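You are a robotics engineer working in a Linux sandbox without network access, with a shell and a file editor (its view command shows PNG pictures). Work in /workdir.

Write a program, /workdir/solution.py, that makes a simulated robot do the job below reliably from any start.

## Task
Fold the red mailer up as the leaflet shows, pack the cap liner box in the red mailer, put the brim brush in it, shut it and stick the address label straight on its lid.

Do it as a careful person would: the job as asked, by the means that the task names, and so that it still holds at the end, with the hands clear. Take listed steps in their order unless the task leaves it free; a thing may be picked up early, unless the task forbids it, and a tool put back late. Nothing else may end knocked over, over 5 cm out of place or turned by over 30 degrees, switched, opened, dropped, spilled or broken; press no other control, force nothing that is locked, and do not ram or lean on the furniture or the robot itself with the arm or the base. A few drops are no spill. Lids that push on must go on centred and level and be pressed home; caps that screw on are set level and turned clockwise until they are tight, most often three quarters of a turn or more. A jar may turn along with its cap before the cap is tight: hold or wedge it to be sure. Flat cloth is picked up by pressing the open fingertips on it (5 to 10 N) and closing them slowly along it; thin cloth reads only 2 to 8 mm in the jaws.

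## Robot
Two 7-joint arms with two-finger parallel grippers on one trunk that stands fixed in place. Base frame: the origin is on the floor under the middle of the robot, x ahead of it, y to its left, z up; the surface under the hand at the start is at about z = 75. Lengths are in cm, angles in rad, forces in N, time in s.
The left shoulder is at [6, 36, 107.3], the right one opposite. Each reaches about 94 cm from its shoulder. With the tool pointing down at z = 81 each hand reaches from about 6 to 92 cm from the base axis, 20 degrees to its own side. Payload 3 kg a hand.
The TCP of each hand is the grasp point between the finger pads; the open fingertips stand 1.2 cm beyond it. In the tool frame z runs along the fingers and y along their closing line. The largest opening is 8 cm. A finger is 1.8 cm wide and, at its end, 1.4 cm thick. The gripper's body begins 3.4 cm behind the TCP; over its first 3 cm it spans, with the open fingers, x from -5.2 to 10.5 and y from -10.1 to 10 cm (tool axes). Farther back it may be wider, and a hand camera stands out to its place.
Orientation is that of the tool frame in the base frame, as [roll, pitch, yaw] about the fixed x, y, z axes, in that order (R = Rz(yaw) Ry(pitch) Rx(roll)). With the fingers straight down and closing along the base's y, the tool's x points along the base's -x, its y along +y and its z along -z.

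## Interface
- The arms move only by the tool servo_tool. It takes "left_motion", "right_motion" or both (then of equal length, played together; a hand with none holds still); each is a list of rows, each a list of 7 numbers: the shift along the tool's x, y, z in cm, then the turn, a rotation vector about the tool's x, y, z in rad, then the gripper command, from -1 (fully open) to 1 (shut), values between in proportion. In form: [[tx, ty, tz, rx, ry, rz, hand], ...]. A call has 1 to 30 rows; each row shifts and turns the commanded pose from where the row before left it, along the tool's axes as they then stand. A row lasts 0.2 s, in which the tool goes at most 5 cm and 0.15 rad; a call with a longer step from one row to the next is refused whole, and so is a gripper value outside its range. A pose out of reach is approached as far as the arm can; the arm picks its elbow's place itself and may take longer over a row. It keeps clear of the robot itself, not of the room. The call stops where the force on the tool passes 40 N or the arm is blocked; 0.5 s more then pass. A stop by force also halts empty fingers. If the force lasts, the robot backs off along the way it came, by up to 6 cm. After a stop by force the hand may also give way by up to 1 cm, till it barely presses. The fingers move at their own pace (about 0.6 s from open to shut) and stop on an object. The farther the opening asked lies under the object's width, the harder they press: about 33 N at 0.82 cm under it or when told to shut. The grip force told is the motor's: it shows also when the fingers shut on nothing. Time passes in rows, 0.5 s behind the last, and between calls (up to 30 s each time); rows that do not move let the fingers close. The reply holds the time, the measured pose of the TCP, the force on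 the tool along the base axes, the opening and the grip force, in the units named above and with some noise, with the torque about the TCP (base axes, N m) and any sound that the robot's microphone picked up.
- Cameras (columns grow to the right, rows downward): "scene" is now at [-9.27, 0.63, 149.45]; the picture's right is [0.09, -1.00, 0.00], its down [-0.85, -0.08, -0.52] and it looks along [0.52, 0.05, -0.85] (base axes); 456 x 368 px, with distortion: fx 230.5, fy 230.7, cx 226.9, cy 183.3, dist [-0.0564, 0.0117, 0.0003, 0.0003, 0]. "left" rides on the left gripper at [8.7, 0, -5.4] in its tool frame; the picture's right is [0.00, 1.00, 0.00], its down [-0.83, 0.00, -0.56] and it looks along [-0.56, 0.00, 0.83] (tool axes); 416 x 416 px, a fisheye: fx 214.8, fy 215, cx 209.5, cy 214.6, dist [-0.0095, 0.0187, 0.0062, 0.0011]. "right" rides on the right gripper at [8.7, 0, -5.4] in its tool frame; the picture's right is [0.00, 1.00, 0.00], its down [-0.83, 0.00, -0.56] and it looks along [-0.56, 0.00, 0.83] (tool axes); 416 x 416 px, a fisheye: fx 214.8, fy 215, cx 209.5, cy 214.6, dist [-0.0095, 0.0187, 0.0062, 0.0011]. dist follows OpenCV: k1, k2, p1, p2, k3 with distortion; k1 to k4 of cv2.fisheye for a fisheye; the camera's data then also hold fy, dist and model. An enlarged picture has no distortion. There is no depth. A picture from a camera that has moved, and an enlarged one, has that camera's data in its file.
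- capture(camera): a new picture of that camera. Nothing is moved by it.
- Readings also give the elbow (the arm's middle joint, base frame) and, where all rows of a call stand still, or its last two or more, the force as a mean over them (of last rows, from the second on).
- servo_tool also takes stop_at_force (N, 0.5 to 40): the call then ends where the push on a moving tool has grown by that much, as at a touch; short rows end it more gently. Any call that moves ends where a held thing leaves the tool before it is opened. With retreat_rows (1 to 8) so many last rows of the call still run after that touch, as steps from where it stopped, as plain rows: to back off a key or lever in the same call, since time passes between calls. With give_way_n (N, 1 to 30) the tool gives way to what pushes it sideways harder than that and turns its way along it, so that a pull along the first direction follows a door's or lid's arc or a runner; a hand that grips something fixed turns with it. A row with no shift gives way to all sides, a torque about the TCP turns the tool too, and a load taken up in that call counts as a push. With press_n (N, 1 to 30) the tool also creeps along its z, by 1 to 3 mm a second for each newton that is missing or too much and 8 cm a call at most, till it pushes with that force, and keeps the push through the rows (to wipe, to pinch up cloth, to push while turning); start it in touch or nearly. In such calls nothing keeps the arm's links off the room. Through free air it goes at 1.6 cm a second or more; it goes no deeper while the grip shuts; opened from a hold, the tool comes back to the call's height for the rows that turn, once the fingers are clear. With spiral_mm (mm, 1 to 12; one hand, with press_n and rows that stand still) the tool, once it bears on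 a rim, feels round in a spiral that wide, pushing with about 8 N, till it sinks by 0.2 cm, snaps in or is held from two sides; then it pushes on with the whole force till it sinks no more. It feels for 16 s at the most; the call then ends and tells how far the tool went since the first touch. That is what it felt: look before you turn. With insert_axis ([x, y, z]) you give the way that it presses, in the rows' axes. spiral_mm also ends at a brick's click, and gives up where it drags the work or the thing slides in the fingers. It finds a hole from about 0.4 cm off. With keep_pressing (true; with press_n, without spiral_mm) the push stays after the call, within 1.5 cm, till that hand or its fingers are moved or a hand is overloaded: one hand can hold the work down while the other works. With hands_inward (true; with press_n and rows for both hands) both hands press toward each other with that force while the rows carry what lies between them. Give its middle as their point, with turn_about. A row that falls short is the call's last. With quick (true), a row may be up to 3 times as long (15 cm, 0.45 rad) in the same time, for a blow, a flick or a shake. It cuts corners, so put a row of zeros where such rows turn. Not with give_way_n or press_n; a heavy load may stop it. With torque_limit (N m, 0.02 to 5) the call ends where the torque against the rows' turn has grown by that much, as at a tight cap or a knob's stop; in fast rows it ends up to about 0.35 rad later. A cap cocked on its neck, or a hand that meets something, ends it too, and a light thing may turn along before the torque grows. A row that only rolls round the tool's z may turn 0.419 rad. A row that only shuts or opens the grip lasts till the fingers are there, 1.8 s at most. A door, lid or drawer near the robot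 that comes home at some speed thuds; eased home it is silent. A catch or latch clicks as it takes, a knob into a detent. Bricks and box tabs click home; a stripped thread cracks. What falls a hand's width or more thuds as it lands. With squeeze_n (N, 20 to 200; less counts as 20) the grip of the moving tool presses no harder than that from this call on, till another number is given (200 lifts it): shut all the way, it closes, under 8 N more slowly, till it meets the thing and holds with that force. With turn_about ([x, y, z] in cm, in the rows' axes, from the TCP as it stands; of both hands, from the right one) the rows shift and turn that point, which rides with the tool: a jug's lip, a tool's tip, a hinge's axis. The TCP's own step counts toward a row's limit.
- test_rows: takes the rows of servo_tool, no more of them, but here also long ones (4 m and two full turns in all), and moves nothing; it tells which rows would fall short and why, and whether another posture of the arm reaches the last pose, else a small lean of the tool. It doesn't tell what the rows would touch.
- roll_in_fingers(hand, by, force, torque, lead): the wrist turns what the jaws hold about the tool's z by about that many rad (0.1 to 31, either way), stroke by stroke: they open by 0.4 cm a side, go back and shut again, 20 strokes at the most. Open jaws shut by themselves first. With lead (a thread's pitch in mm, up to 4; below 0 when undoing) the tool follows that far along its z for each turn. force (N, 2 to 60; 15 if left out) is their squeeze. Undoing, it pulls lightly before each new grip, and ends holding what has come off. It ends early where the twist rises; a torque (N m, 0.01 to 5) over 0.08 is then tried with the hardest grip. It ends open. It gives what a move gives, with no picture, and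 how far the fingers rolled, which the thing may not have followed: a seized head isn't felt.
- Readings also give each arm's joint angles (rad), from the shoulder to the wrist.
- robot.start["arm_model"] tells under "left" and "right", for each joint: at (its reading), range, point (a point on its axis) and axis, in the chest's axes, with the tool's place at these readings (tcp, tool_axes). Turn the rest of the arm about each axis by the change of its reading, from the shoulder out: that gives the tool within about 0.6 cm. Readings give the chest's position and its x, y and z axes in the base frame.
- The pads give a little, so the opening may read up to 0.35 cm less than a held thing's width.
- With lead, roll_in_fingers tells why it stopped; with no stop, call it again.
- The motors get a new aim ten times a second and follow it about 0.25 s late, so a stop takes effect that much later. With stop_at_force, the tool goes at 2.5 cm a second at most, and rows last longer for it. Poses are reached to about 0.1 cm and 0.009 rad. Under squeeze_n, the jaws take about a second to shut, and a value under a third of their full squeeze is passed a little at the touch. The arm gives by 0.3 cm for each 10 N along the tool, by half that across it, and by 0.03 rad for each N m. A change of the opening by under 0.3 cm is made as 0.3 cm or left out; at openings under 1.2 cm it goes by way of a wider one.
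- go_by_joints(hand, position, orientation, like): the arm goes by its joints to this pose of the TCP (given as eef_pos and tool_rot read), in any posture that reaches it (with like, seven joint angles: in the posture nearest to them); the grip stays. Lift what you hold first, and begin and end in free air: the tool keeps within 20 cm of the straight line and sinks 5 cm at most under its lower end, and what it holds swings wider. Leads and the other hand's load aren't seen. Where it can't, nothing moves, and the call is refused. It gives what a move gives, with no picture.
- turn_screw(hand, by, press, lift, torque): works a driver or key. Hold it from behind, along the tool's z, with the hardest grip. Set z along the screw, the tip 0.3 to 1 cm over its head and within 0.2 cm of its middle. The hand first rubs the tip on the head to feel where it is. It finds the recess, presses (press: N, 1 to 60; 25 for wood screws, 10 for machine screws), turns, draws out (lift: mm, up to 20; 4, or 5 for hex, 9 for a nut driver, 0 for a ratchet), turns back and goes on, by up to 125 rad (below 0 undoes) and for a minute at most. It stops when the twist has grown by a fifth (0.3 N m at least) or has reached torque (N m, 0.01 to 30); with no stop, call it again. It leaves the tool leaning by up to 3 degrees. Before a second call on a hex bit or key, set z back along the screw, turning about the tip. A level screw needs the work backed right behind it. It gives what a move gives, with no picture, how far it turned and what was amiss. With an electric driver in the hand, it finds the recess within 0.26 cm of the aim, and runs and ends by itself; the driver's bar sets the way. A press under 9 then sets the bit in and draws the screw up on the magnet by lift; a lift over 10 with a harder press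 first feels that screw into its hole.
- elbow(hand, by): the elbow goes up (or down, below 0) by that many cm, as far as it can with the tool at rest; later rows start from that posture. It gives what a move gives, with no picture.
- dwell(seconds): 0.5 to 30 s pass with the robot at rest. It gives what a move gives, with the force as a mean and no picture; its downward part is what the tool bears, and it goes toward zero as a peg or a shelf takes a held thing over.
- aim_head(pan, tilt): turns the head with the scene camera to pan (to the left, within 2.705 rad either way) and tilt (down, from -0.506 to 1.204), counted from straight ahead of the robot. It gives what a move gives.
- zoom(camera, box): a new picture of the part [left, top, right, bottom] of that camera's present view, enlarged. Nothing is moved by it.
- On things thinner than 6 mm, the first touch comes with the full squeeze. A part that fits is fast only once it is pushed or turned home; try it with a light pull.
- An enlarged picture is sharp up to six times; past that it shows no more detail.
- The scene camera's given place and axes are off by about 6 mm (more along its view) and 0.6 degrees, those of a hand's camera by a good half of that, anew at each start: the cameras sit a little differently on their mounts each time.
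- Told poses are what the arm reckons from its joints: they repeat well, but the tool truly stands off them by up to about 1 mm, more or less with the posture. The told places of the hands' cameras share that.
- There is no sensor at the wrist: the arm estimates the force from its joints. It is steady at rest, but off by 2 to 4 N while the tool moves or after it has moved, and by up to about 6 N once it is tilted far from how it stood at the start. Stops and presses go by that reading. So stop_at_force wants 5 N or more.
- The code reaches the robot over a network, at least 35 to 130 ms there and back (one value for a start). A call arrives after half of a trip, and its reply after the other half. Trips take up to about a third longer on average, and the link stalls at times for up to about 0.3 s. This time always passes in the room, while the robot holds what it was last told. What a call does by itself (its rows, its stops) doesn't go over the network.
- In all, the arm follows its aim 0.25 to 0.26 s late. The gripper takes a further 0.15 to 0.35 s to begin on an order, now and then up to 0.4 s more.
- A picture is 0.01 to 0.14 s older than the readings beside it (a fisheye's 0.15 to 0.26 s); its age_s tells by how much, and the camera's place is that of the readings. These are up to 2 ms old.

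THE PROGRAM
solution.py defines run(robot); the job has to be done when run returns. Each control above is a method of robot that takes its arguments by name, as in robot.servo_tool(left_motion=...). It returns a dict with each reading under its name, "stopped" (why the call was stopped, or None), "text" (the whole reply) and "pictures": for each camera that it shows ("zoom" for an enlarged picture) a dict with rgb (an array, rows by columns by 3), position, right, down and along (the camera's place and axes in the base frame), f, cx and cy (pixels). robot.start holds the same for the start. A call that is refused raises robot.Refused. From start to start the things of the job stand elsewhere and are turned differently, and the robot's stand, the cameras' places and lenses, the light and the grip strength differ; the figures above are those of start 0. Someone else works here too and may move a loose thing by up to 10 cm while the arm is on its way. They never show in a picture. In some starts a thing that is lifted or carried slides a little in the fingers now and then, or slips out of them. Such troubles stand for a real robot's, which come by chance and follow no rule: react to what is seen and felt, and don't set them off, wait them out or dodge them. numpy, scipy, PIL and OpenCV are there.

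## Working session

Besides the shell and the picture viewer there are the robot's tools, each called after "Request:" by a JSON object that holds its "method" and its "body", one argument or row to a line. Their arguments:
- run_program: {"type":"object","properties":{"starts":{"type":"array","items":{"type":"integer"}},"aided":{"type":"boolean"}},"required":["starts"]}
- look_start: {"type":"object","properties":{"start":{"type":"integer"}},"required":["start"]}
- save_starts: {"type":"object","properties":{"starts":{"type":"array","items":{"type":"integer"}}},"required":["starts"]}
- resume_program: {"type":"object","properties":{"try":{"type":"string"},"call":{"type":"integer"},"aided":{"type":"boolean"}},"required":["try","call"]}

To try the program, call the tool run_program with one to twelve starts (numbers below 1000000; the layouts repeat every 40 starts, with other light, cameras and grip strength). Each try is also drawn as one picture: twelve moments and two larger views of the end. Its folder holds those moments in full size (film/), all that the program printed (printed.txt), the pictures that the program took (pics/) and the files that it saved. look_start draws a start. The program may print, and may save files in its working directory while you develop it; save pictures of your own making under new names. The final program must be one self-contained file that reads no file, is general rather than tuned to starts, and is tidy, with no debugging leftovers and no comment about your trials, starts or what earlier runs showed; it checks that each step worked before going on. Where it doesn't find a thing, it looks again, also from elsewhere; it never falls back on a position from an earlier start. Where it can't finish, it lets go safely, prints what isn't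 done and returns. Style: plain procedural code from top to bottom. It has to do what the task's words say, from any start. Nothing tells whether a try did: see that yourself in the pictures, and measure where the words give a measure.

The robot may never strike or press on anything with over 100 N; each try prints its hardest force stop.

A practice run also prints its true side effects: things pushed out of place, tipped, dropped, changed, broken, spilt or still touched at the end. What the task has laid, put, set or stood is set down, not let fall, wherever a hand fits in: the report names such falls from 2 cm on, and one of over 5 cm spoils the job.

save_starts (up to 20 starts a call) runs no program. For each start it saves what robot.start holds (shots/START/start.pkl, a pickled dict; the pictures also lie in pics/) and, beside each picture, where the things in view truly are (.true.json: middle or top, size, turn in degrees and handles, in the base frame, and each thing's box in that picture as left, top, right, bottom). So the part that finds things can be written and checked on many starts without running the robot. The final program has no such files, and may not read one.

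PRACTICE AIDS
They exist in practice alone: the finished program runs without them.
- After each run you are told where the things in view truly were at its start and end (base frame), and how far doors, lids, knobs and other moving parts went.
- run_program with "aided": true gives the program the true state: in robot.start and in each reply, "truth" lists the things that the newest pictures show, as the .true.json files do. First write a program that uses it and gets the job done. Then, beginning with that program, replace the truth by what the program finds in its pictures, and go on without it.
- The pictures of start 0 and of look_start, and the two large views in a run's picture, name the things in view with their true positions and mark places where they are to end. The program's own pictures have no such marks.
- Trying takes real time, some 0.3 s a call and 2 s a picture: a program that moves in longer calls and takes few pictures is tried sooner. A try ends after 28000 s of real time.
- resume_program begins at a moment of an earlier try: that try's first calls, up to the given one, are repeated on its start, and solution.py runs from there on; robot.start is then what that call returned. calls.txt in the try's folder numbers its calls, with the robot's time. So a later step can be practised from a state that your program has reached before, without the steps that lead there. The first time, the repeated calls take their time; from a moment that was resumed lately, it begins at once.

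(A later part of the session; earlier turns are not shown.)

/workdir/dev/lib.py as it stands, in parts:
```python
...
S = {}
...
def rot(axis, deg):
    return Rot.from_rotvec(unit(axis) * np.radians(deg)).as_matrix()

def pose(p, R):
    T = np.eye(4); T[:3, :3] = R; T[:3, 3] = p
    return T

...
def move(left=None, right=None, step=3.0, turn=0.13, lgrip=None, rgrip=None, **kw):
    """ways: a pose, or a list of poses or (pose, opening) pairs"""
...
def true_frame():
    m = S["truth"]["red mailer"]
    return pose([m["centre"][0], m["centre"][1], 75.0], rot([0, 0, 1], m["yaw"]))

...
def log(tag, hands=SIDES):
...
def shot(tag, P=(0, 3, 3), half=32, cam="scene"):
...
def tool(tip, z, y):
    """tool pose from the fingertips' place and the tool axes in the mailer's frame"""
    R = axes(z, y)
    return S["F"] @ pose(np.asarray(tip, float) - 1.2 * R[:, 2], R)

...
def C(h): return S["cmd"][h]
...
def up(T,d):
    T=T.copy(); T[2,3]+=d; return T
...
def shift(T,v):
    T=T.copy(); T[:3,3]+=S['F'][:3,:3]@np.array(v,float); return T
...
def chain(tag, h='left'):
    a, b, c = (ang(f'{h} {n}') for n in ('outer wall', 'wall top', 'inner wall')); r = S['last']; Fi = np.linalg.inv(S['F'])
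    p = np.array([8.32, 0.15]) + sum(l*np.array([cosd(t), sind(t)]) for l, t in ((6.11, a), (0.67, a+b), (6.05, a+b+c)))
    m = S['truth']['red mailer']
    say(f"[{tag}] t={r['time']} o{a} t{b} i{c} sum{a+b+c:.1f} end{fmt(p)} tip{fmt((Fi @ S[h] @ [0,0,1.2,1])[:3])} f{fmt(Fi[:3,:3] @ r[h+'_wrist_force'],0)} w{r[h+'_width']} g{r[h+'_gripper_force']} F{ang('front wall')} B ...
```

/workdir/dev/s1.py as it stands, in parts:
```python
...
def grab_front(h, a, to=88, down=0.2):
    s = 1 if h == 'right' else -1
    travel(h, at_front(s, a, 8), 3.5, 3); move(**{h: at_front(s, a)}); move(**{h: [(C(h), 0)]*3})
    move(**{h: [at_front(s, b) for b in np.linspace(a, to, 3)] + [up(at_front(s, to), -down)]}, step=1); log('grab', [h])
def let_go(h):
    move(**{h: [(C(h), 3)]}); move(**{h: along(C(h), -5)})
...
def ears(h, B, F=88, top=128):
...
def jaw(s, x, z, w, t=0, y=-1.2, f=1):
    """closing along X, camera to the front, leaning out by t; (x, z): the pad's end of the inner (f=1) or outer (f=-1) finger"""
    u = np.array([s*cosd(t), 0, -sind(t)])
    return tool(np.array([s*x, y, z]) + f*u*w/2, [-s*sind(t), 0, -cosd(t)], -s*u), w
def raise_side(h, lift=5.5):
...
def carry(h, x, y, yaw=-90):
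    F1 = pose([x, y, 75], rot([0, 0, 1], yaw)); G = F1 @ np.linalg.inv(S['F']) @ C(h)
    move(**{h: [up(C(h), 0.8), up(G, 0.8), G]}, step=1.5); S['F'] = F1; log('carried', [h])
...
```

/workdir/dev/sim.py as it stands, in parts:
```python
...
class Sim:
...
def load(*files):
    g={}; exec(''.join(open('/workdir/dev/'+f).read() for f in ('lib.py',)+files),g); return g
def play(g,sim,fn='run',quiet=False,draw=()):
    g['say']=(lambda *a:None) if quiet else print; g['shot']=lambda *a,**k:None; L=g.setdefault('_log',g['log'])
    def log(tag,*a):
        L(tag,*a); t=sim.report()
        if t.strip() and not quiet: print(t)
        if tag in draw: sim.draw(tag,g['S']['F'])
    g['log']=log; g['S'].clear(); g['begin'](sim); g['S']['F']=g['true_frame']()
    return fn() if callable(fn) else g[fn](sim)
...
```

```bash
/workdir/last
```

```text
/workdir/runs/042_start12
[eased] t=266.4 o88.2 t66.5 i77.9 sum232.6 end[4.23, 1.74] tip[-7.11, -1.11, 3.15] f[1.0, -0.0, 1.0] w3.61 g0.8 F84.4 B87.2 z75.1 tl0
[w2.5] t=268.0 o89.6 t71.7 i88.3 sum249.6 end[5.62, 0.8] tip[-7.71, -1.16, 2.56] f[1.0, 0.0, 2.0] w2.44 g0.8 F84.3 B88.0 z75.1 tl0
[w1.7] t=270.1 o89.1 t71.7 i98.2 sum259.0 end[6.63, 0.54] tip[-7.71, -1.18, 2.55] f[1.0, -1.0, -0.0] w1.68 g0.8 F84.2 B88.8 z75.1 tl0
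[w1.35] t=271.5 o89.5 t71.4 i102.9 sum263.8 end[7.09, 0.46] tip[-7.72, -1.18, 2.54] f[1.0, -1.0, -0.0] w1.36 g1.3 F84.2 B89.0 z75.1 tl0
[w1.35 z2.5] t=272.5 o89.5 t71.4 i102.9 sum263.8 end[7.09, 0.46] tip[-7.71, -1.18, 2.55] f[1.0, -1.0, -0.0] w1.36 g1.9 F84.2 B89.0 z75.1 tl0
[w1.35 z2.1] t=273.6 o89.5 t71.2 i103.6 sum264.3 end[7.14, 0.46] tip[-7.73, -1.14, 2.15] f[0.0, 0.0, 2.0] w1.33 g1.2 F84.2 B89.0 z75.1 tl0
[w1.35 z1.9] t=274.7 o89.5 t71.2 i103.8 sum264.5 end[7.16, 0.46] tip[-7.73, -1.17, 1.96] f[-1.0, -0.0, 3.0] w1.36 g1.7 F84.2 B89.0 z75.1 tl0
[w1.35 z1.7] t=275.6 o89.6 t71.2 i103.8 sum264.6 end[7.16, 0.46] tip[-7.73, -1.14, 1.96] f[-2.0, -2.0, 9.0] w1.36 g1.7 F84.2 B89.0 z75.1 tl0
[w1.35 z1.4] t=276.8 o89.6 t71.3 i103.8 sum264.7 end[7.17, 0.45] tip[-7.73, -1.13, 1.95] f[-3.0, -5.0, 18.0] w1.36 g1.3 F84.2 B89.1 z75.1 tl0
[wait] t=280.4 o89.6 t71.3 i103.8 sum264.7 end[7.17, 0.45] tip[-7.73, -1.13, 1.95] f[-3.0, -5.0, 18.0] w1.36 g2.0 F84.2 B89.1 z75.1 tl0
[eased] t=283.7 o89.5 t71.1 i103.8 sum264.4 end[7.15, 0.46] tip[-7.7, -1.17, 2.53] f[1.0, 0.0, -1.0] w1.33 g1.3 F84.2 B89.0 z75.5 tl1
[w0.9 z2.5] t=285.9 o90.0 t69.1 i111.0 sum270.1 end[7.7, 0.45] tip[-7.75, -1.16, 2.48] f[1.0, 0.0, -1.0] w0.92 g24.5 F84.1 B89.0 z75.5 tl1
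[w0.9 z2.1] t=287.1 o90.0 t69.3 i110.8 sum270.1 end[7.7, 0.45] tip[-7.75, -1.18, 2.09] f[1.0, 0.0, -0.0] w0.92 g23.9 F84.1 B89.0 z75.2 tl0
[w0.9 z1.9] t=288.0 o90.0 t69.5 i110.6 sum270.1 end[7.7, 0.44] tip[-7.73, -1.16, 2.02] f[-1.0, 0.0, 2.0] w0.92 g24.0 F84.1 B89.0 z75.2 tl0
[w0.9 z1.7] t=289.0 o90.0 t69.5 i110.6 sum270.1 end[7.7, 0.44] tip[-7.73, -1.16, 2.02] f[-2.0, -2.0, 10.0] w0.92 g23.7 F84.1 B89.0 z75.1 tl0
[w0.9 z1.4] t=290.2 o90.2 t69.4 i110.6 sum270.2 end[7.69, 0.44] tip[-7.72, -1.15, 2.01] f[-2.0, -4.0, 16.0] w0.92 g23.8 F84.1 B89.1 z75.1 tl0
[wait] t=293.8 o90.2 t69.8 i110.2 sum270.2 end[7.69, 0.44] tip[-7.71, -1.13, 1.99] f[-2.0, -3.0, 13.0] w0.92 g24.1 F84.1 B89.1 z75.2 tl0
[eased] t=298.8 o89.7 t63.8 i109.9 sum263.4 end[7.06, 0.55] tip[-7.72, -1.14, 2.52] f[1.0, 1.0, -1.0] w1.38 g0.6 F84.0 B89.2 z75.3 tl1
[w0.0 z2.5] t=300.2 o90.1 t65.9 i114.0 sum270.0 end[7.7, 0.48] tip[-7.73, -1.13, 2.49] f[1.0, 0.0, -1.0] w0.92 g24.4 F84.0 B89.2 z75.3 tl1
[w0.0 z2.1] t=301.3 o90.2 t66.1 i113.8 sum270.1 end[7.7, 0.48] tip[-7.75, -1.11, 2.26] f[0.0, -1.0, 4.0] w0.92 g24.1 F84.0 B89.2 z75.2 tl0
[w0.0 z1.9] t=302.3 o90.2 t66.1 i113.8 sum270.1 end[7.7, 0.48] tip[-7.75, -1.11, 2.26] f[0.0, -2.0, 9.0] w0.92 g23.7 F84.0 B89.2 z75.1 tl0
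[w0.0 z1.7] t=303.3 o90.3 t66.1 i113.8 sum270.2 end[7.7, 0.48] tip[-7.75, -1.11, 2.25] f[-0.0, -4.0, 15.0] w0.92 g24.1 F84.0 B89.2 z75.1 tl0
[w0.0 z1.4] t=304.5 o90.3 t66.2 i113.7 sum270.2 end[7.69, 0.48] tip[-7.75, -1.09, 2.25] f[-1.0, -3.0, 22.0] w0.92 g24.6 F84.0 B89.2 z75.1 tl0
[wait] t=308.0 o90.3 t66.6 i113.3 sum270.2 end[7.69, 0.47] tip[-7.74, -1.09, 2.24] f[-1.0, -3.0, 21.0] w0.92 g24.0 F84.0 B89.2 z75.1 tl0
[eased] t=313.2 o89.5 t61.9 i109.3 sum260.7 end[6.81, 0.61] tip[-7.72, -1.16, 2.52] f[1.0, -0.0, 0.0] w1.54 g1.5 F83.9 B89.1 z75.3 tl1
[open] t=314.1 o87.4 t56.0 i93.8 sum237.2 end[4.78, 1.57] tip[-7.71, -1.13, 2.66] f[1.0, 0.0, 1.0] w3.96 g0.0 F83.9 B88.8 z75.2 tl0
117 314.1 s servo_tool
05:59:02
```

```bash
cd /workdir/dev; cat > e11.py <<'EOF'
def main():
    h='left'; s=-1; P = lambda x, z, w: jaw(s, x, z, w); S['goon']=1
    S['F']=pose([51.8,14.2,75],rot([0,0,1],-90))
    move(right=shift(C('right'),[0,0.9,0]))
    S['F'][:2,3]=S['left'][:2,3]+[1.2,-7.75]
    Q=lambda z,w:(jaw(s,7.75,z,0)[0],w)
    for w in (2.5,1.7):
        move(left=[Q(2.5,w)]*3, step=0.3)
    for w in (1.2,1.12,1.06,1.01,0.97,0.94):
        move(left=[Q(2.2,1.7)]*3); S['grip']['left']=1-w/4; move(left=[Q(2.2,w)]*3); chain(f'w{w}')
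        move(left=[Q(1.2,w)]*3, step=0.2); chain(f'  press')
        move(left=[Q(2.2,w)]*2, step=0.3); chain('  up')
    move(left=[Q(2.6,4)]*2); chain('open')
EOF
./mk s1.py e11.py
```

```text
(no output)
```

Request:
{"method": "resume_program", "body": {
  "try": "041_start12",
  "call": 85,
  "aided": true
}}

```text
start 12: the program ran to its end; ended at 311 s after 28 calls; force stops 1, the hardest at 40 N; side effects: cap box was pushed out of place; picture: runs/043_start12/film.png
truly, at the start (base frame, cm): red mailer middle [54.5, 14.4, 75.1], turned -91.0 degrees; cap liner box middle [55.7, -20.3, 76.6], turned -74.0 degrees; red mailer inside top [54.9, 14.4, 75.3], turned -91.0 degrees; brim brush middle [48.5, -22.3, 76.7], turned -74.0 degrees; address label middle [66.3, -17.4, 83.3], turned -74.0 degrees; label feeder middle [70.2, -16.3, 79.5], turned -74.0 degrees; parcel board middle [61.0, -18.8, 75.4], turned -74.0 degrees; red mailer left front ear middle [46.9, 24.7, 75.1], turned to -0.0 degrees (shut 90.0, open 0.0); red mailer front wall middle [46.6, 14.6, 75.1], turned to 0.0 degrees (shut 90.0, open 0.0); cap brush middle [70.9, -42.8, 76.6], turned -62.0 degrees; red mailer left outer wall middle [54.8, 25.8, 75.1], turned to -0.0 degrees (shut 90.0, open 0.0); red mailer left wall top middle [54.8, 29.2, 75.1], turned to -0.0 degrees (shut 90.0, open 0.0); red mailer left inner wall middle [54.9, 32.5, 75.1], turned to -0.0 degrees (shut 90.0, open 0.0); red mailer left back ear middle [62.5, 24.4, 75.1], turned to 0.0 degrees (shut 90.0, open 0.0); red mailer right front ear middle [46.5, 4.4, 75.1], turned to -0.0 degrees (shut 90.0, open 0.0); red mailer back wall middle [62.5, 14.2, 75.1], turned to -0.0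 degrees (shut 90.0, open 0.0)
truly, at the end (base frame, cm): red mailer middle [51.7, 13.3, 75.1], turned -91.0 degrees; cap liner box middle [55.7, -20.3, 76.6], turned -74.0 degrees; red mailer inside top [52.1, 13.3, 75.3], turned -91.0 degrees; brim brush middle [48.5, -22.3, 76.7], turned -74.0 degrees; address label middle [66.3, -17.4, 83.3], turned -74.0 degrees; red mailer left inner wall middle [51.7, 20.9, 78.3], turned to 89.9 degrees (shut 90.0, open 0.0); red mailer left outer wall middle [51.7, 21.6, 78.2], turned to 89.5 degrees (shut 90.0, open 0.0); red mailer left front ear middle [48.9, 21.3, 78.1], turned to 89.4 degrees (shut 90.0, open 0.0); red mailer left wall top middle [51.7, 21.3, 81.3], turned to 89.4 degrees (shut 90.0, open 0.0); red mailer left back ear middle [54.5, 21.3, 78.1], turned to 89.4 degrees (shut 90.0, open 0.0); red mailer tuck flap middle [55.5, 13.3, 93.4], turned to 1.0 degrees (shut 90.0, open 0.0); red mailer front wall middle [46.7, 13.3, 78.2], turned to 88.5 degrees (shut 90.0, open 0.0); red mailer left lid wing middle [56.3, 22.7, 85.9], turned to 0.2 degrees (shut 90.0, open 0.0); red mailer lid middle [56.2, 13.2, 86.0], turned to 6.0 degrees (shut 90.0, open 0.0); red mailer back wall middle [56.6, 13.2, 78.2], turned to 89.1 degrees (shut 90.0, open 0.0); red mailer right lid wing middle [56.1, 3.8, 85.9], turned to 0.1 degrees (shut 90.0, open 0.0)
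truly, parts that move: red mailer left front ear turns from 90 (shut) to 0 (open) degrees: -0 at the start, -0 to 89.5 on the way, 89.4 at the end; red mailer front wall turns from 90 (shut) to 0 (open) degrees: 0 at the start, 0 to 88.5 on the way, 88.5 at the end; red mailer left outer wall turns from 90 (shut) to 0 (open) degrees: -0 at the start, -0 to 90 on the way, 89.5 at the end; red mailer left wall top turns from 90 (shut) to 0 (open) degrees: -0 at the start, -0 to 90.3 on the way, 89.4 at the end; red mailer left inner wall turns from 90 (shut) to 0 (open) degrees: -0 at the start, -0 to 111.2 on the way, 89.9 at the end; red mailer left back ear turns from 90 (shut) to 0 (open) degrees: 0 at the start, 0 to 89.5 on the way, 89.4 at the end; red mailer right front ear turns from 90 (shut) to 0 (open) degrees: -0 at the start, -0 to -0 on the way, -0 at the end; red mailer back wall turns from 90 (shut) to 0 (open) degrees: -0 at the start, -0 to 89.4 on the way, 89.1 at the end
```

```bash
/workdir/last
```

```text
/workdir/runs/043_start12
[w1.2] t=272.5 o89.9 t70.1 i106.4 sum266.4 end[7.32, 0.45] tip[-7.74, -1.15, 2.22] f[-1.0, 1.0, 2.0] w1.22 g2.6 F84.2 B88.5 z75.1 tl0
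[  press] t=274.5 o89.7 t70.5 i106.4 sum266.6 end[7.36, 0.45] tip[-7.67, -1.08, 1.99] f[-3.0, -4.0, 21.0] w1.22 g2.0 F84.2 B88.8 z75.1 tl0
[  up] t=276.1 o89.7 t70.5 i106.4 sum266.6 end[7.36, 0.45] tip[-7.77, -1.18, 2.17] f[1.0, 1.0, -1.0] w1.2 g1.0 F84.2 B88.6 z75.2 tl1
[w1.12] t=279.0 o89.9 t69.0 i109.2 sum268.1 end[7.5, 0.45] tip[-7.76, -1.18, 2.17] f[1.0, 1.0, -0.0] w1.08 g1.2 F84.1 B88.8 z75.2 tl0
  stopped: stopped in row 5 (left hand): the force on the tool passed its limit at 40 
[  press] t=280.6 o89.8 t70.3 i107.9 sum268.0 end[7.5, 0.44] tip[-7.73, -1.03, 1.98] f[-0.0, 0.0, 1.0] w1.08 g0.8 F84.1 B89.1 z75.1 tl0
[  up] t=281.6 o89.8 t70.1 i108.0 sum267.9 end[7.49, 0.44] tip[-7.75, -1.25, 2.21] f[1.0, 1.0, -0.0] w1.08 g0.8 F84.1 B89.1 z75.3 tl1
[w1.06] t=285.2 o90.0 t67.9 i111.2 sum269.1 end[7.6, 0.46] tip[-7.76, -1.25, 2.2] f[1.0, 1.0, 0.0] w0.99 g0.9 F84.0 B88.8 z75.1 tl0
  >> heard: click
[  press] t=287.1 o89.5 t86.8 i92.5 sum268.8 end[7.58, 0.25] tip[-7.73, -1.15, 1.8] f[-1.0, -2.0, 15.0] w1.08 g3.4 F88.1 B88.9 z75.2 tl0
[  up] t=288.7 o89.6 t86.8 i92.8 sum269.2 end[7.61, 0.25] tip[-7.72, -1.25, 2.16] f[2.0, 1.0, -1.0] w0.99 g1.4 F88.3 B88.9 z75.3 tl1
[w1.01] t=291.7 o89.6 t86.3 i93.1 sum269.0 end[7.59, 0.26] tip[-7.71, -1.25, 2.16] f[2.0, 1.0, -1.0] w1.03 g0.7 F88.3 B88.9 z75.1 tl0
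[  press] t=293.6 o89.9 t90.1 i89.2 sum269.2 end[7.58, 0.21] tip[-7.68, -1.17, 1.78] f[-1.0, -4.0, 15.0] w1.08 g2.6 F88.4 B88.9 z75.1 tl0
[  up] t=295.2 o89.5 t90.0 i89.3 sum268.8 end[7.58, 0.22] tip[-7.73, -1.26, 2.15] f[2.0, 0.0, -0.0] w1.01 g1.3 F88.4 B88.9 z75.3 tl1
[w0.97] t=299.1 o89.6 t88.6 i91.8 sum270.0 end[7.69, 0.23] tip[-7.73, -1.25, 2.15] f[2.0, 0.0, 0.0] w0.97 g1.7 F88.4 B88.9 z75.2 tl0
[  press] t=301.1 o89.9 t90.0 i90.0 sum269.9 end[7.65, 0.21] tip[-7.67, -1.19, 1.76] f[-1.0, -2.0, 15.0] w0.99 g1.7 F88.4 B88.9 z75.1 tl0
[  up] t=302.6 o89.6 t90.1 i90.3 sum270.0 end[7.69, 0.21] tip[-7.8, -1.27, 2.18] f[0.0, -0.0, -1.0] w0.97 g0.7 F88.4 B88.9 z75.4 tl1
[w0.94] t=305.8 o89.6 t89.0 i91.1 sum269.7 end[7.66, 0.23] tip[-7.75, -1.27, 2.18] f[1.0, -1.0, -0.0] w0.99 g0.9 F88.4 B88.9 z75.2 tl0
[  press] t=307.8 o90.0 t90.1 i89.5 sum269.6 end[7.61, 0.21] tip[-7.69, -1.18, 1.79] f[-1.0, -6.0, 16.0] w1.01 g2.0 F88.5 B88.9 z75.1 tl0
[  up] t=309.4 o89.6 t90.3 i89.8 sum269.7 end[7.66, 0.21] tip[-7.7, -1.23, 2.17] f[0.0, -1.0, -1.0] w0.99 g1.3 F88.5 B88.9 z75.4 tl1
[open] t=310.9 o89.5 t89.4 i89.9 sum268.8 end[7.58, 0.22] tip[-7.71, -1.23, 2.58] f[1.0, 0.0, -0.0] w3.98 g0.1 F88.5 B89.1 z75.1 tl0
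113 310.9 s servo_tool
06:01:44
```

```bash
cd /workdir/dev; cat >> s1.py <<'EOF'
def set_jaws(h, w):
    S['grip'][h] = 1 - w/4; move(**{h: [C(h)]*3})
def click(h, tries=((1.02, 1.4), (0.97, 1.4), (1.06, 1.3), (1.0, 1.2))):
    s = 1 if h == 'right' else -1; Q = lambda z, w: (jaw(s, 7.75, z, 0)[0], w)
    move(**{h: [Q(2.5, 2.5), Q(2.3, 1.7)]}, step=0.4)
    for w, z in tries:
        move(**{h: [Q(2.2, 1.7)]*2}); set_jaws(h, w); chain(f'w{w}', h)
        r = move(**{h: [Q(z, w)]*4}, step=0.2); chain('  press', h)
        move(**{h: [Q(2.2, w)]}, step=0.3)
        if 'click' in r['text']: return True
def roll(h):
    s = 1 if h == 'right' else -1; P = lambda x, z, t=0: jaw(s, x, z, 8, t)
    move(**{h: [jaw(s, 10, 10.6, 3, 5, f=-1), jaw(s, 12, 10.5, 5, 15, f=-1), jaw(s, 16, 11.5, 5, 10, f=-1), jaw(s, 21.5, 11.5, 8, 10)]}, step=2.5); log('rest', [])
    move(**{h: [P(21.5, 6.5, 15), P(18, 7, 15), P(15, 8.3, 10), P(12, 9, 5), P(9, 9.3), P(7, 9.0)]}, step=1.5); log('up', [h])
    move(**{h: [P(5.5, 8.2), P(4.8, 6.5)]}, step=1); log('over', [h])
    move(**{h: [jaw(s, 4.6, 5, 7), jaw(s, 5, 3.6, 5), jaw(s, 6.3, 2.9, 2.7)]}, step=0.7); log('down', [h])
EOF
cat > e11.py <<'EOF'
def main():
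    S['F']=true_frame(); S['goon']=1
    click('left')
    move(left=[(C('left'),4)]*2); chain('open')
EOF
./mk s1.py e11.py
```

```text
(no output)
```

Request:
{"method": "resume_program", "body": {
  "try": "039_start12",
  "call": 75,
  "aided": true
}}

```text
start 12: the program ran to its end; ended at 277 s after 18 calls; force stops 1, the hardest at 40 N; side effects: cap box was pushed out of place; parcel front is still touched; parcel left inner is still touched; picture: runs/044_start12/film.png
truly, at the start (base frame, cm): red mailer middle [54.5, 14.4, 75.1], turned -91.0 degrees; cap liner box middle [55.7, -20.3, 76.6], turned -74.0 degrees; red mailer inside top [54.9, 14.4, 75.3], turned -91.0 degrees; brim brush middle [48.5, -22.3, 76.7], turned -74.0 degrees; address label middle [66.3, -17.4, 83.3], turned -74.0 degrees; label feeder middle [70.2, -16.3, 79.5], turned -74.0 degrees; parcel board middle [61.0, -18.8, 75.4], turned -74.0 degrees; red mailer left front ear middle [46.9, 24.7, 75.1], turned to -0.0 degrees (shut 90.0, open 0.0); red mailer front wall middle [46.6, 14.6, 75.1], turned to 0.0 degrees (shut 90.0, open 0.0); cap brush middle [70.9, -42.8, 76.6], turned -62.0 degrees; red mailer left outer wall middle [54.8, 25.8, 75.1], turned to -0.0 degrees (shut 90.0, open 0.0); red mailer left wall top middle [54.8, 29.2, 75.1], turned to -0.0 degrees (shut 90.0, open 0.0); red mailer left inner wall middle [54.9, 32.5, 75.1], turned to -0.0 degrees (shut 90.0, open 0.0); red mailer left back ear middle [62.5, 24.4, 75.1], turned to 0.0 degrees (shut 90.0, open 0.0); red mailer right front ear middle [46.5, 4.4, 75.1], turned to -0.0 degrees (shut 90.0, open 0.0); red mailer back wall middle [62.5, 14.2, 75.1], turned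 to -0.0 degrees (shut 90.0, open 0.0)
truly, at the end (base frame, cm): red mailer middle [52.0, 13.5, 75.2], turned -90.0 degrees; cap liner box middle [55.7, -20.3, 76.6], turned -74.0 degrees; red mailer inside top [52.4, 13.5, 75.3], turned -90.0 degrees; brim brush middle [48.5, -22.3, 76.7], turned -74.0 degrees; red mailer left outer wall middle [52.0, 22.0, 78.2], turned to 88.4 degrees (shut 90.0, open 0.0); red mailer left front ear middle [49.2, 21.6, 78.1], turned to 89.3 degrees (shut 90.0, open 0.0); red mailer left inner wall middle [52.0, 20.3, 78.9], turned to 99.3 degrees (shut 90.0, open 0.0); red mailer left wall top middle [52.0, 21.7, 81.4], turned to 59.1 degrees (shut 90.0, open 0.0); red mailer right front ear middle [47.0, 3.4, 78.1], turned to -1.1 degrees (shut 90.0, open 0.0); red mailer left back ear middle [55.9, 21.6, 78.6], turned to 88.7 degrees (shut 90.0, open 0.0); red mailer front wall middle [47.1, 13.6, 78.2], turned to 89.9 degrees (shut 90.0, open 0.0); red mailer right outer wall middle [52.0, 2.1, 75.2], turned to 0.6 degrees (shut 90.0, open 0.0); red mailer back wall middle [58.0, 13.5, 78.0], turned to 69.4 degrees (shut 90.0, open 0.0); red mailer right wall top middle [52.0, -1.2, 75.2], turned to -0.2 degrees (shut 90.0, open 0.0); red mailer left lid wing middle [60.3, 22.9, 85.4], turned to 0.2 degrees (shut 90.0, open 0.0); red mailer right back ear middle [57.9, 3.4, 77.8], turned to -1.1 degrees (shut 90.0, open 0.0)
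truly, parts that move: red mailer left front ear turns from 90 (shut) to 0 (open) degrees: -0 at the start, -0 to 89.8 on the way, 89.3 at the end; red mailer front wall turns from 90 (shut) to 0 (open) degrees: 0 at the start, 0 to 90.3 on the way, 89.9 at the end; red mailer left outer wall turns from 90 (shut) to 0 (open) degrees: -0 at the start, -0 to 90.3 on the way, 88.4 at the end; red mailer left wall top turns from 90 (shut) to 0 (open) degrees: -0 at the start, -0 to 70.4 on the way, 59.1 at the end; red mailer left inner wall turns from 90 (shut) to 0 (open) degrees: -0 at the start, -0 to 113.9 on the way, 99.3 at the end; red mailer left back ear turns from 90 (shut) to 0 (open) degrees: 0 at the start, 0 to 90 on the way, 88.7 at the end; red mailer right front ear turns from 90 (shut) to 0 (open) degrees: -0 at the start, -1.1 to -0 on the way, -1.1 at the end; red mailer back wall turns from 90 (shut) to 0 (open) degrees: -0 at the start, -0 to 70.2 on the way, 69.4 at the end
```

```bash
/workdir/last
```

```text
/workdir/runs/044_start12
[w1.02] t=255.2 o89.9 t68.9 i108.7 sum267.5 end[7.44, 0.46] tip[-7.77, -1.17, 2.12] f[-2.0, 1.0, 1.0] w1.1 g2.2 F90.0 B70.0 z75.2 tl0
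[  press] t=257.2 o89.8 t70.4 i107.3 sum267.5 end[7.45, 0.44] tip[-7.76, -1.14, 1.99] f[-2.0, -2.0, 16.0] w1.13 g2.8 F90.0 B69.9 z75.1 tl0
[w0.97] t=261.0 o90.3 t65.7 i112.8 sum268.8 end[7.55, 0.48] tip[-7.79, -1.2, 2.15] f[-2.0, 0.0, 1.0] w1.01 g1.9 F90.1 B69.8 z75.2 tl0
[  press] t=263.1 o90.3 t69.1 i109.1 sum268.5 end[7.5, 0.45] tip[-7.76, -1.14, 1.99] f[-2.0, -4.0, 15.0] w1.08 g3.1 F89.9 B69.7 z75.1 tl0
[w1.06] t=267.4 o90.2 t63.4 i113.3 sum266.9 end[7.37, 0.52] tip[-7.71, -1.18, 2.17] f[-2.0, 0.0, 0.0] w1.15 g2.5 F90.0 B69.6 z75.2 tl0
[  press] t=269.5 o90.0 t69.9 i107.0 sum266.9 end[7.36, 0.45] tip[-7.69, -1.13, 2.01] f[-4.0, -3.0, 19.0] w1.2 g3.0 F89.9 B69.6 z75.2 tl0
[w1.0] t=273.2 o90.2 t64.0 i113.9 sum268.1 end[7.49, 0.5] tip[-7.75, -1.18, 2.16] f[-2.0, 2.0, 0.0] w1.06 g2.1 F90.0 B69.5 z75.2 tl0
  stopped: stopped in row 8 (left hand): the force on the tool passed its limit at 40 
[  press] t=275.4 o90.1 t68.5 i110.2 sum268.8 end[7.56, 0.46] tip[-7.78, -1.09, 2.02] f[0.0, 0.0, 1.0] w1.03 g2.1 F90.1 B69.5 z75.2 tl0
[open] t=277.3 o88.4 t59.1 i99.3 sum246.8 end[5.54, 1.06] tip[-7.7, -1.18, 2.13] f[1.0, 0.0, 0.0] w4.05 g0.3 F89.9 B69.4 z75.2 tl0
93 277.3 s servo_tool
06:04:44
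```

```bash
cd /workdir/dev; cat >> s1.py <<'EOF'
def click(h, z=1.55):
    s = 1 if h == 'right' else -1; Q = lambda z, w: (jaw(s, 7.75, z, 0)[0], w)
    move(**{h: [Q(2.5, 2.5), Q(2.3, 1.3), Q(2.3, 1.3)]}, step=0.4); chain('near', h)
    move(**{h: [Q(z, 1.3)]}, step=0.15); chain('palm', h)
    for i in range(3):
        for w in (0.6, 1.3):
            S['grip'][h] = 1 - w/4; r = move(**{h: [C(h)]*3}); chain(f'w{w}', h)
            if 'click' in r['text']: return True
EOF
cat > e11.py <<'EOF'
def main():
    S['goon']=1
    if S['last']['right_width']>2:
        S['F']=pose([51.8,14.2,75],rot([0,0,1],-90)); move(right=shift(C('right'),[0,0.9,0])); S['F'][:2,3]=S['left'][:2,3]+[1.2,-7.75]
    else: S['F']=true_frame()
    click('left')
    move(left=[(C('left'),1.4)]*2); chain('eased')
    move(left=[(up(C('left'),0.8),1.4)]*2); move(left=[(C('left'),4)]*2); chain('open')
EOF
./mk s1.py e11.py
```

```text
(no output)
```

Request:
{"method": "resume_program", "body": {
  "try": "039_start12",
  "call": 75,
  "aided": true
}}

```text
start 12: the program ran to its end; ended at 267 s after 11 calls; force stops 0; side effects: cap box was pushed out of place; parcel front is still touched; parcel left inner is still touched; picture: runs/045_start12/film.png
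truly, at the start (base frame, cm): red mailer middle [54.5, 14.4, 75.1], turned -91.0 degrees; cap liner box middle [55.7, -20.3, 76.6], turned -74.0 degrees; red mailer inside top [54.9, 14.4, 75.3], turned -91.0 degrees; brim brush middle [48.5, -22.3, 76.7], turned -74.0 degrees; address label middle [66.3, -17.4, 83.3], turned -74.0 degrees; label feeder middle [70.2, -16.3, 79.5], turned -74.0 degrees; parcel board middle [61.0, -18.8, 75.4], turned -74.0 degrees; red mailer left front ear middle [46.9, 24.7, 75.1], turned to -0.0 degrees (shut 90.0, open 0.0); red mailer front wall middle [46.6, 14.6, 75.1], turned to 0.0 degrees (shut 90.0, open 0.0); cap brush middle [70.9, -42.8, 76.6], turned -62.0 degrees; red mailer left outer wall middle [54.8, 25.8, 75.1], turned to -0.0 degrees (shut 90.0, open 0.0); red mailer left wall top middle [54.8, 29.2, 75.1], turned to -0.0 degrees (shut 90.0, open 0.0); red mailer left inner wall middle [54.9, 32.5, 75.1], turned to -0.0 degrees (shut 90.0, open 0.0); red mailer left back ear middle [62.5, 24.4, 75.1], turned to 0.0 degrees (shut 90.0, open 0.0); red mailer right front ear middle [46.5, 4.4, 75.1], turned to -0.0 degrees (shut 90.0, open 0.0); red mailer back wall middle [62.5, 14.2, 75.1], turned to -0.0 degrees (shut 90.0, open 0.0)
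truly, at the end (base frame, cm): red mailer middle [51.9, 13.6, 75.1], turned -90.0 degrees; cap liner box middle [55.7, -20.3, 76.6], turned -74.0 degrees; red mailer inside top [52.3, 13.6, 75.3], turned -90.0 degrees; brim brush middle [48.5, -22.3, 76.7], turned -74.0 degrees; red mailer left outer wall middle [52.0, 22.0, 78.2], turned to 88.4 degrees (shut 90.0, open 0.0); red mailer left front ear middle [49.2, 21.7, 78.1], turned to 89.3 degrees (shut 90.0, open 0.0); red mailer left inner wall middle [52.0, 20.3, 78.9], turned to 97.8 degrees (shut 90.0, open 0.0); red mailer left wall top middle [52.0, 21.8, 81.4], turned to 59.5 degrees (shut 90.0, open 0.0); red mailer right front ear middle [47.0, 3.5, 78.0], turned to -1.1 degrees (shut 90.0, open 0.0); red mailer left back ear middle [55.9, 21.7, 78.6], turned to 88.7 degrees (shut 90.0, open 0.0); red mailer front wall middle [47.0, 13.6, 78.2], turned to 89.9 degrees (shut 90.0, open 0.0); red mailer right outer wall middle [51.9, 2.2, 75.2], turned to 0.7 degrees (shut 90.0, open 0.0); red mailer back wall middle [57.9, 13.6, 78.0], turned to 69.7 degrees (shut 90.0, open 0.0); red mailer right wall top middle [51.9, -1.2, 75.2], turned to -0.2 degrees (shut 90.0, open 0.0); red mailer left lid wing middle [60.2, 23.0, 85.4], turned to 0.2 degrees (shut 90.0, open 0.0); red mailer right back ear middle [57.9, 3.5, 77.9], turned to -1.1 degrees (shut 90.0, open 0.0)
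truly, parts that move: red mailer left front ear turns from 90 (shut) to 0 (open) degrees: -0 at the start, -0 to 89.6 on the way, 89.3 at the end; red mailer front wall turns from 90 (shut) to 0 (open) degrees: 0 at the start, 0 to 90 on the way, 89.9 at the end; red mailer left outer wall turns from 90 (shut) to 0 (open) degrees: -0 at the start, -0 to 90.1 on the way, 88.4 at the end; red mailer left wall top turns from 90 (shut) to 0 (open) degrees: -0 at the start, -0 to 71.3 on the way, 59.5 at the end; red mailer left inner wall turns from 90 (shut) to 0 (open) degrees: -0 at the start, -0 to 112.7 on the way, 97.8 at the end; red mailer left back ear turns from 90 (shut) to 0 (open) degrees: 0 at the start, 0 to 89.8 on the way, 88.7 at the end; red mailer right front ear turns from 90 (shut) to 0 (open) degrees: -0 at the start, -1.1 to -0 on the way, -1.1 at the end; red mailer back wall turns from 90 (shut) to 0 (open) degrees: -0 at the start, -0 to 70.2 on the way, 69.7 at the end
```

Request:
{"method": "resume_program", "body": {
  "try": "041_start12",
  "call": 85,
  "aided": true
}}

```text
start 12: the program ran to its end; ended at 283 s after 12 calls; force stops 0; side effects: cap box was pushed out of place; picture: runs/046_start12/film.png
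truly, at the start (base frame, cm): red mailer middle [54.5, 14.4, 75.1], turned -91.0 degrees; cap liner box middle [55.7, -20.3, 76.6], turned -74.0 degrees; red mailer inside top [54.9, 14.4, 75.3], turned -91.0 degrees; brim brush middle [48.5, -22.3, 76.7], turned -74.0 degrees; address label middle [66.3, -17.4, 83.3], turned -74.0 degrees; label feeder middle [70.2, -16.3, 79.5], turned -74.0 degrees; parcel board middle [61.0, -18.8, 75.4], turned -74.0 degrees; red mailer left front ear middle [46.9, 24.7, 75.1], turned to -0.0 degrees (shut 90.0, open 0.0); red mailer front wall middle [46.6, 14.6, 75.1], turned to 0.0 degrees (shut 90.0, open 0.0); cap brush middle [70.9, -42.8, 76.6], turned -62.0 degrees; red mailer left outer wall middle [54.8, 25.8, 75.1], turned to -0.0 degrees (shut 90.0, open 0.0); red mailer left wall top middle [54.8, 29.2, 75.1], turned to -0.0 degrees (shut 90.0, open 0.0); red mailer left inner wall middle [54.9, 32.5, 75.1], turned to -0.0 degrees (shut 90.0, open 0.0); red mailer left back ear middle [62.5, 24.4, 75.1], turned to 0.0 degrees (shut 90.0, open 0.0); red mailer right front ear middle [46.5, 4.4, 75.1], turned to -0.0 degrees (shut 90.0, open 0.0); red mailer back wall middle [62.5, 14.2, 75.1], turned to -0.0 degrees (shut 90.0, open 0.0)
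truly, at the end (base frame, cm): red mailer middle [51.8, 13.4, 75.1], turned -90.0 degrees; cap liner box middle [55.7, -20.3, 76.6], turned -74.0 degrees; red mailer inside top [52.2, 13.4, 75.3], turned -90.0 degrees; brim brush middle [48.5, -22.3, 76.7], turned -74.0 degrees; address label middle [66.3, -17.4, 83.3], turned -74.0 degrees; red mailer left inner wall middle [51.8, 21.0, 78.5], turned to 106.5 degrees (shut 90.0, open 0.0); red mailer left outer wall middle [51.8, 21.7, 78.2], turned to 89.8 degrees (shut 90.0, open 0.0); red mailer left front ear middle [48.7, 21.4, 78.3], turned to 89.4 degrees (shut 90.0, open 0.0); red mailer left wall top middle [51.8, 21.4, 81.4], turned to 72.6 degrees (shut 90.0, open 0.0); red mailer left back ear middle [54.6, 21.4, 78.1], turned to 89.4 degrees (shut 90.0, open 0.0); red mailer tuck flap middle [55.6, 13.4, 93.4], turned to 1.0 degrees (shut 90.0, open 0.0); red mailer front wall middle [46.5, 13.4, 78.1], turned to 84.1 degrees (shut 90.0, open 0.0); red mailer lid middle [56.3, 13.4, 86.0], turned to 6.4 degrees (shut 90.0, open 0.0); red mailer left lid wing middle [56.4, 22.8, 85.9], turned to 0.2 degrees (shut 90.0, open 0.0); red mailer back wall middle [56.7, 13.4, 78.2], turned to 88.9 degrees (shut 90.0, open 0.0); red mailer right lid wing middle [56.3, 4.0, 85.9], turned to 0.1 degrees (shut 90.0, open 0.0)
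truly, parts that move: red mailer left front ear turns from 90 (shut) to 0 (open) degrees: -0 at the start, -0 to 89.5 on the way, 89.4 at the end; red mailer front wall turns from 90 (shut) to 0 (open) degrees: 0 at the start, 0 to 84.5 on the way, 84.1 at the end; red mailer left outer wall turns from 90 (shut) to 0 (open) degrees: -0 at the start, -0 to 89.9 on the way, 89.8 at the end; red mailer left wall top turns from 90 (shut) to 0 (open) degrees: -0 at the start, -0 to 73.1 on the way, 72.6 at the end; red mailer left inner wall turns from 90 (shut) to 0 (open) degrees: -0 at the start, -0 to 107.9 on the way, 106.5 at the end; red mailer left back ear turns from 90 (shut) to 0 (open) degrees: 0 at the start, 0 to 89.5 on the way, 89.4 at the end; red mailer right front ear turns from 90 (shut) to 0 (open) degrees: -0 at the start, -0 to -0 on the way, -0 at the end; red mailer back wall turns from 90 (shut) to 0 (open) degrees: -0 at the start, -0 to 89.4 on the way, 88.9 at the end
```

```bash
/workdir/last 2; /workdir/last
```

```text
/workdir/runs/045_start12
[near] t=252.8 o89.6 t69.4 i105.1 sum264.1 end[7.12, 0.48] tip[-7.75, -1.16, 2.32] f[1.0, 0.0, 1.0] w1.33 g1.1 F89.9 B70.0 z75.1 tl0
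[palm] t=254.4 o89.5 t71.3 i103.7 sum264.5 end[7.16, 0.46] tip[-7.68, -1.14, 1.97] f[-0.0, -1.0, 13.0] w1.36 g1.3 F89.9 B70.0 z75.1 tl0
[w0.6] t=256.2 o89.8 t70.2 i107.4 sum267.4 end[7.44, 0.45] tip[-7.81, -1.14, 1.95] f[-2.0, -1.0, 12.0] w1.1 g19.0 F89.9 B69.9 z75.1 tl0
  drift left [0.03, 0.1, 0.43] 0.009 f3 t=258.2
[w1.3] t=258.2 o89.7 t68.2 i107.4 sum265.3 end[7.24, 0.48] tip[-7.85, -1.16, 1.98] f[2.0, 0.0, 1.0] w1.36 g0.8 F90.0 B69.8 z75.1 tl0
[w0.6] t=259.5 o90.1 t68.1 i111.8 sum270.0 end[7.69, 0.46] tip[-7.88, -1.14, 2.02] f[-0.0, 2.0, 0.0] w0.92 g10.5 F90.0 B69.7 z75.2 tl0
[w1.3] t=260.7 o89.8 t66.9 i109.1 sum265.8 end[7.28, 0.49] tip[-7.84, -1.16, 2.04] f[2.0, -0.0, 0.0] w1.36 g0.5 F90.0 B69.7 z75.1 tl0
[w0.6] t=262.1 o90.1 t67.2 i112.7 sum270.0 end[7.69, 0.47] tip[-7.88, -1.15, 2.04] f[-1.0, 1.0, 1.0] w0.92 g10.1 F90.0 B69.7 z75.2 tl0
[w1.3] t=263.3 o90.0 t67.1 i109.6 sum266.7 end[7.35, 0.48] tip[-7.84, -1.14, 2.03] f[0.0, -0.0, 3.0] w1.33 g0.8 F90.0 B69.7 z75.1 tl0
[eased] t=264.2 o90.0 t67.2 i109.5 sum266.7 end[7.35, 0.48] tip[-7.84, -1.14, 2.03] f[0.0, -0.0, 4.0] w1.33 g0.3 F89.9 B69.7 z75.1 tl0
  drift left [-0.01, -0.11, -0.47] 0.010 f1 t=265.2
[open] t=266.6 o88.4 t59.5 i97.8 sum245.7 end[5.43, 1.1] tip[-7.73, -1.18, 2.33] f[2.0, -1.0, 2.0] w3.98 g0.1 F89.9 B69.7 z75.2 tl0
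86 266.6 s servo_tool
06:07:56
/workdir/runs/046_start12
  stopped: stopped in row 4 (left hand): the held thing left the tool; the commanded p
[near] t=268.4 o89.7 t70.5 i105.2 sum265.4 end[7.24, 0.46] tip[-7.75, -1.15, 2.44] f[1.0, -0.0, 0.0] w1.24 g1.8 F84.2 B88.9 z75.1 tl0
[palm] t=270.2 o89.7 t70.4 i105.9 sum266.0 end[7.3, 0.45] tip[-7.73, -1.14, 1.95] f[-1.0, -3.0, 12.0] w1.22 g2.2 F84.2 B89.0 z75.1 tl0
[w0.6] t=272.4 o89.9 t72.2 i107.9 sum270.0 end[7.69, 0.42] tip[-7.82, -1.15, 1.98] f[-1.0, -3.0, 13.0] w0.92 g11.4 F84.2 B89.0 z75.1 tl0
  drift left [0.02, 0.05, 0.43] 0.009 f2 t=274.0
[w1.3] t=274.0 o89.8 t72.5 i106.5 sum268.8 end[7.58, 0.41] tip[-7.8, -1.17, 1.98] f[1.0, -1.0, 1.0] w1.33 g0.0 F84.2 B89.0 z75.1 tl0
[w0.6] t=275.6 o89.9 t72.9 i107.2 sum270.0 end[7.69, 0.41] tip[-7.8, -1.17, 1.98] f[1.0, -1.0, 0.0] w0.92 g15.5 F84.2 B89.0 z75.2 tl0
[w1.3] t=276.8 o89.8 t72.4 i106.6 sum268.8 end[7.58, 0.42] tip[-7.8, -1.17, 1.98] f[1.0, -1.0, 0.0] w1.33 g0.1 F84.2 B88.9 z75.1 tl0
[w0.6] t=278.6 o89.9 t73.1 i107.1 sum270.1 end[7.7, 0.41] tip[-7.8, -1.17, 1.98] f[1.0, -1.0, 0.0] w0.94 g9.2 F84.2 B88.9 z75.2 tl0
[w1.3] t=279.8 o89.8 t72.6 i106.5 sum268.9 end[7.59, 0.41] tip[-7.8, -1.17, 1.98] f[2.0, -1.0, 1.0] w1.33 g0.1 F84.1 B88.9 z75.1 tl0
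[eased] t=280.8 o89.8 t72.6 i106.5 sum268.9 end[7.59, 0.41] tip[-7.8, -1.17, 1.98] f[2.0, -0.0, 1.0] w1.33 g0.0 F84.1 B88.9 z75.1 tl0
  drift left [0.03, -0.07, -0.45] 0.013 f1 t=281.8
[open] t=283.2 o89.8 t72.6 i106.5 sum268.9 end[7.59, 0.41] tip[-7.72, -1.15, 2.33] f[1.0, 0.0, -1.0] w4.05 g0.0 F84.1 B88.9 z75.1 tl0
97 283.2 s servo_tool
06:07:56
```

```bash
cd /workdir/dev; cat >> s1.py <<'EOF'
def click(h):
    s = 1 if h == 'right' else -1; Q = lambda z, w: (jaw(s, 7.75, z, 0)[0], w); heard = False
    move(**{h: [Q(2.5, 2.5), Q(2.4, 1.3)]}, step=0.4)
    for light, hard in ((1.7, 1.4), (1.8, 1.3), (1.55, 1.2), (1.7, 1.2)):
        move(**{h: [Q(2.3, 1.3), Q(light, 1.3)]}, step=0.15); chain('palm', h)
        S['grip'][h] = 1; r = move(**{h: [C(h)]*3}); chain('shut', h); heard |= 'click' in r['text']
        S['grip'][h] = 1 - 1.3/4; r = move(**{h: [C(h)]*2}); heard |= 'click' in r['text']
        r = move(**{h: [Q(hard, 1.3)]*3}, step=0.15); chain('press', h); heard |= 'click' in r['text']
        if heard: break
    move(**{h: [Q(2.3, 1.3), Q(2.6, 3.5), Q(9, 3.5)]}, step=1.5); chain('open', h)
    return heard
def push_back():
    T = lambda y, z, w: (tool([4, y, z], [0, 0, -1], [0, -1, 0]), w)
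    move(right=[(shift(C('right'), [6, 0, 18]), 8), T(10.5, 24, 8), T(10.5, 17.5, 8)], step=3)
    move(right=[T(5, 18, 4), T(2.1, 18, 4)], step=1); log('pushed', [])
def second():
    S['F'] = true_frame(); grab_front('left', 89, 89, 0); carry('left', 52, 22); S['F'] = true_frame(); ears('right', 89, 89)
    raise_side('right', 3); roll('right'); click('right'); let_go('left')
EOF
cat > e11.py <<'EOF'
def main():
    S['F']=true_frame(); S['goon']=1
    move(left=[jaw(-1, 6.3, 2.9, 2.7)], step=0.7)
    let_go('right'); S['F']=true_frame(); push_back(); click('left')
    move(right=[(shift(C('right'),[0,2.5,0]),8), shift(C('right'),[0,2.5,6]), tool([22,-4,24],[0,0,-1],[0,-1,0])], step=3); shot('one')
    S['goon']=0
    second(); shot('two')
EOF
./mk s1.py e11.py
cat > t1.py <<'EOF'
from sim import *
g=load('s1.py'); globals().update(g)
A={'front wall':88.5,'back wall':88.5,'lid':5,'left front ear':90,'left back ear':90,'left outer wall':90,'left wall top':90,'left inner wall':90}
sim=Sim(at=(52,14,-90),hard=0.57,ang=A)
def go():
    move(left=tool([-14,-3,20],[0,0,-1],[0,1,0]),right=tool([22,-4,24],[0,0,-1],[0,-1,0])); second()
try: play(g,sim,go,draw=('ear45','lifted','raised','over','down'))
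except Halt: pass
EOF
./ts
```

```text
  stopped: force
[STOP] L tip[-5.36, -4.96, 5.63] f[-7.3, -3.8, 47.2] w3.5 R tip[22.0, -4.0, 24.0] f[-0.0, -0.0, -0.0] @[54.9, 14.0, 79.6] -90 t64 F=91 B=87 lid=76 tuck=83 Lw=-11 LFe=90 LBe=90 Lo=90 Lt=91 Li=89
      L.body:Lo=26 L.body:tuck=20
```

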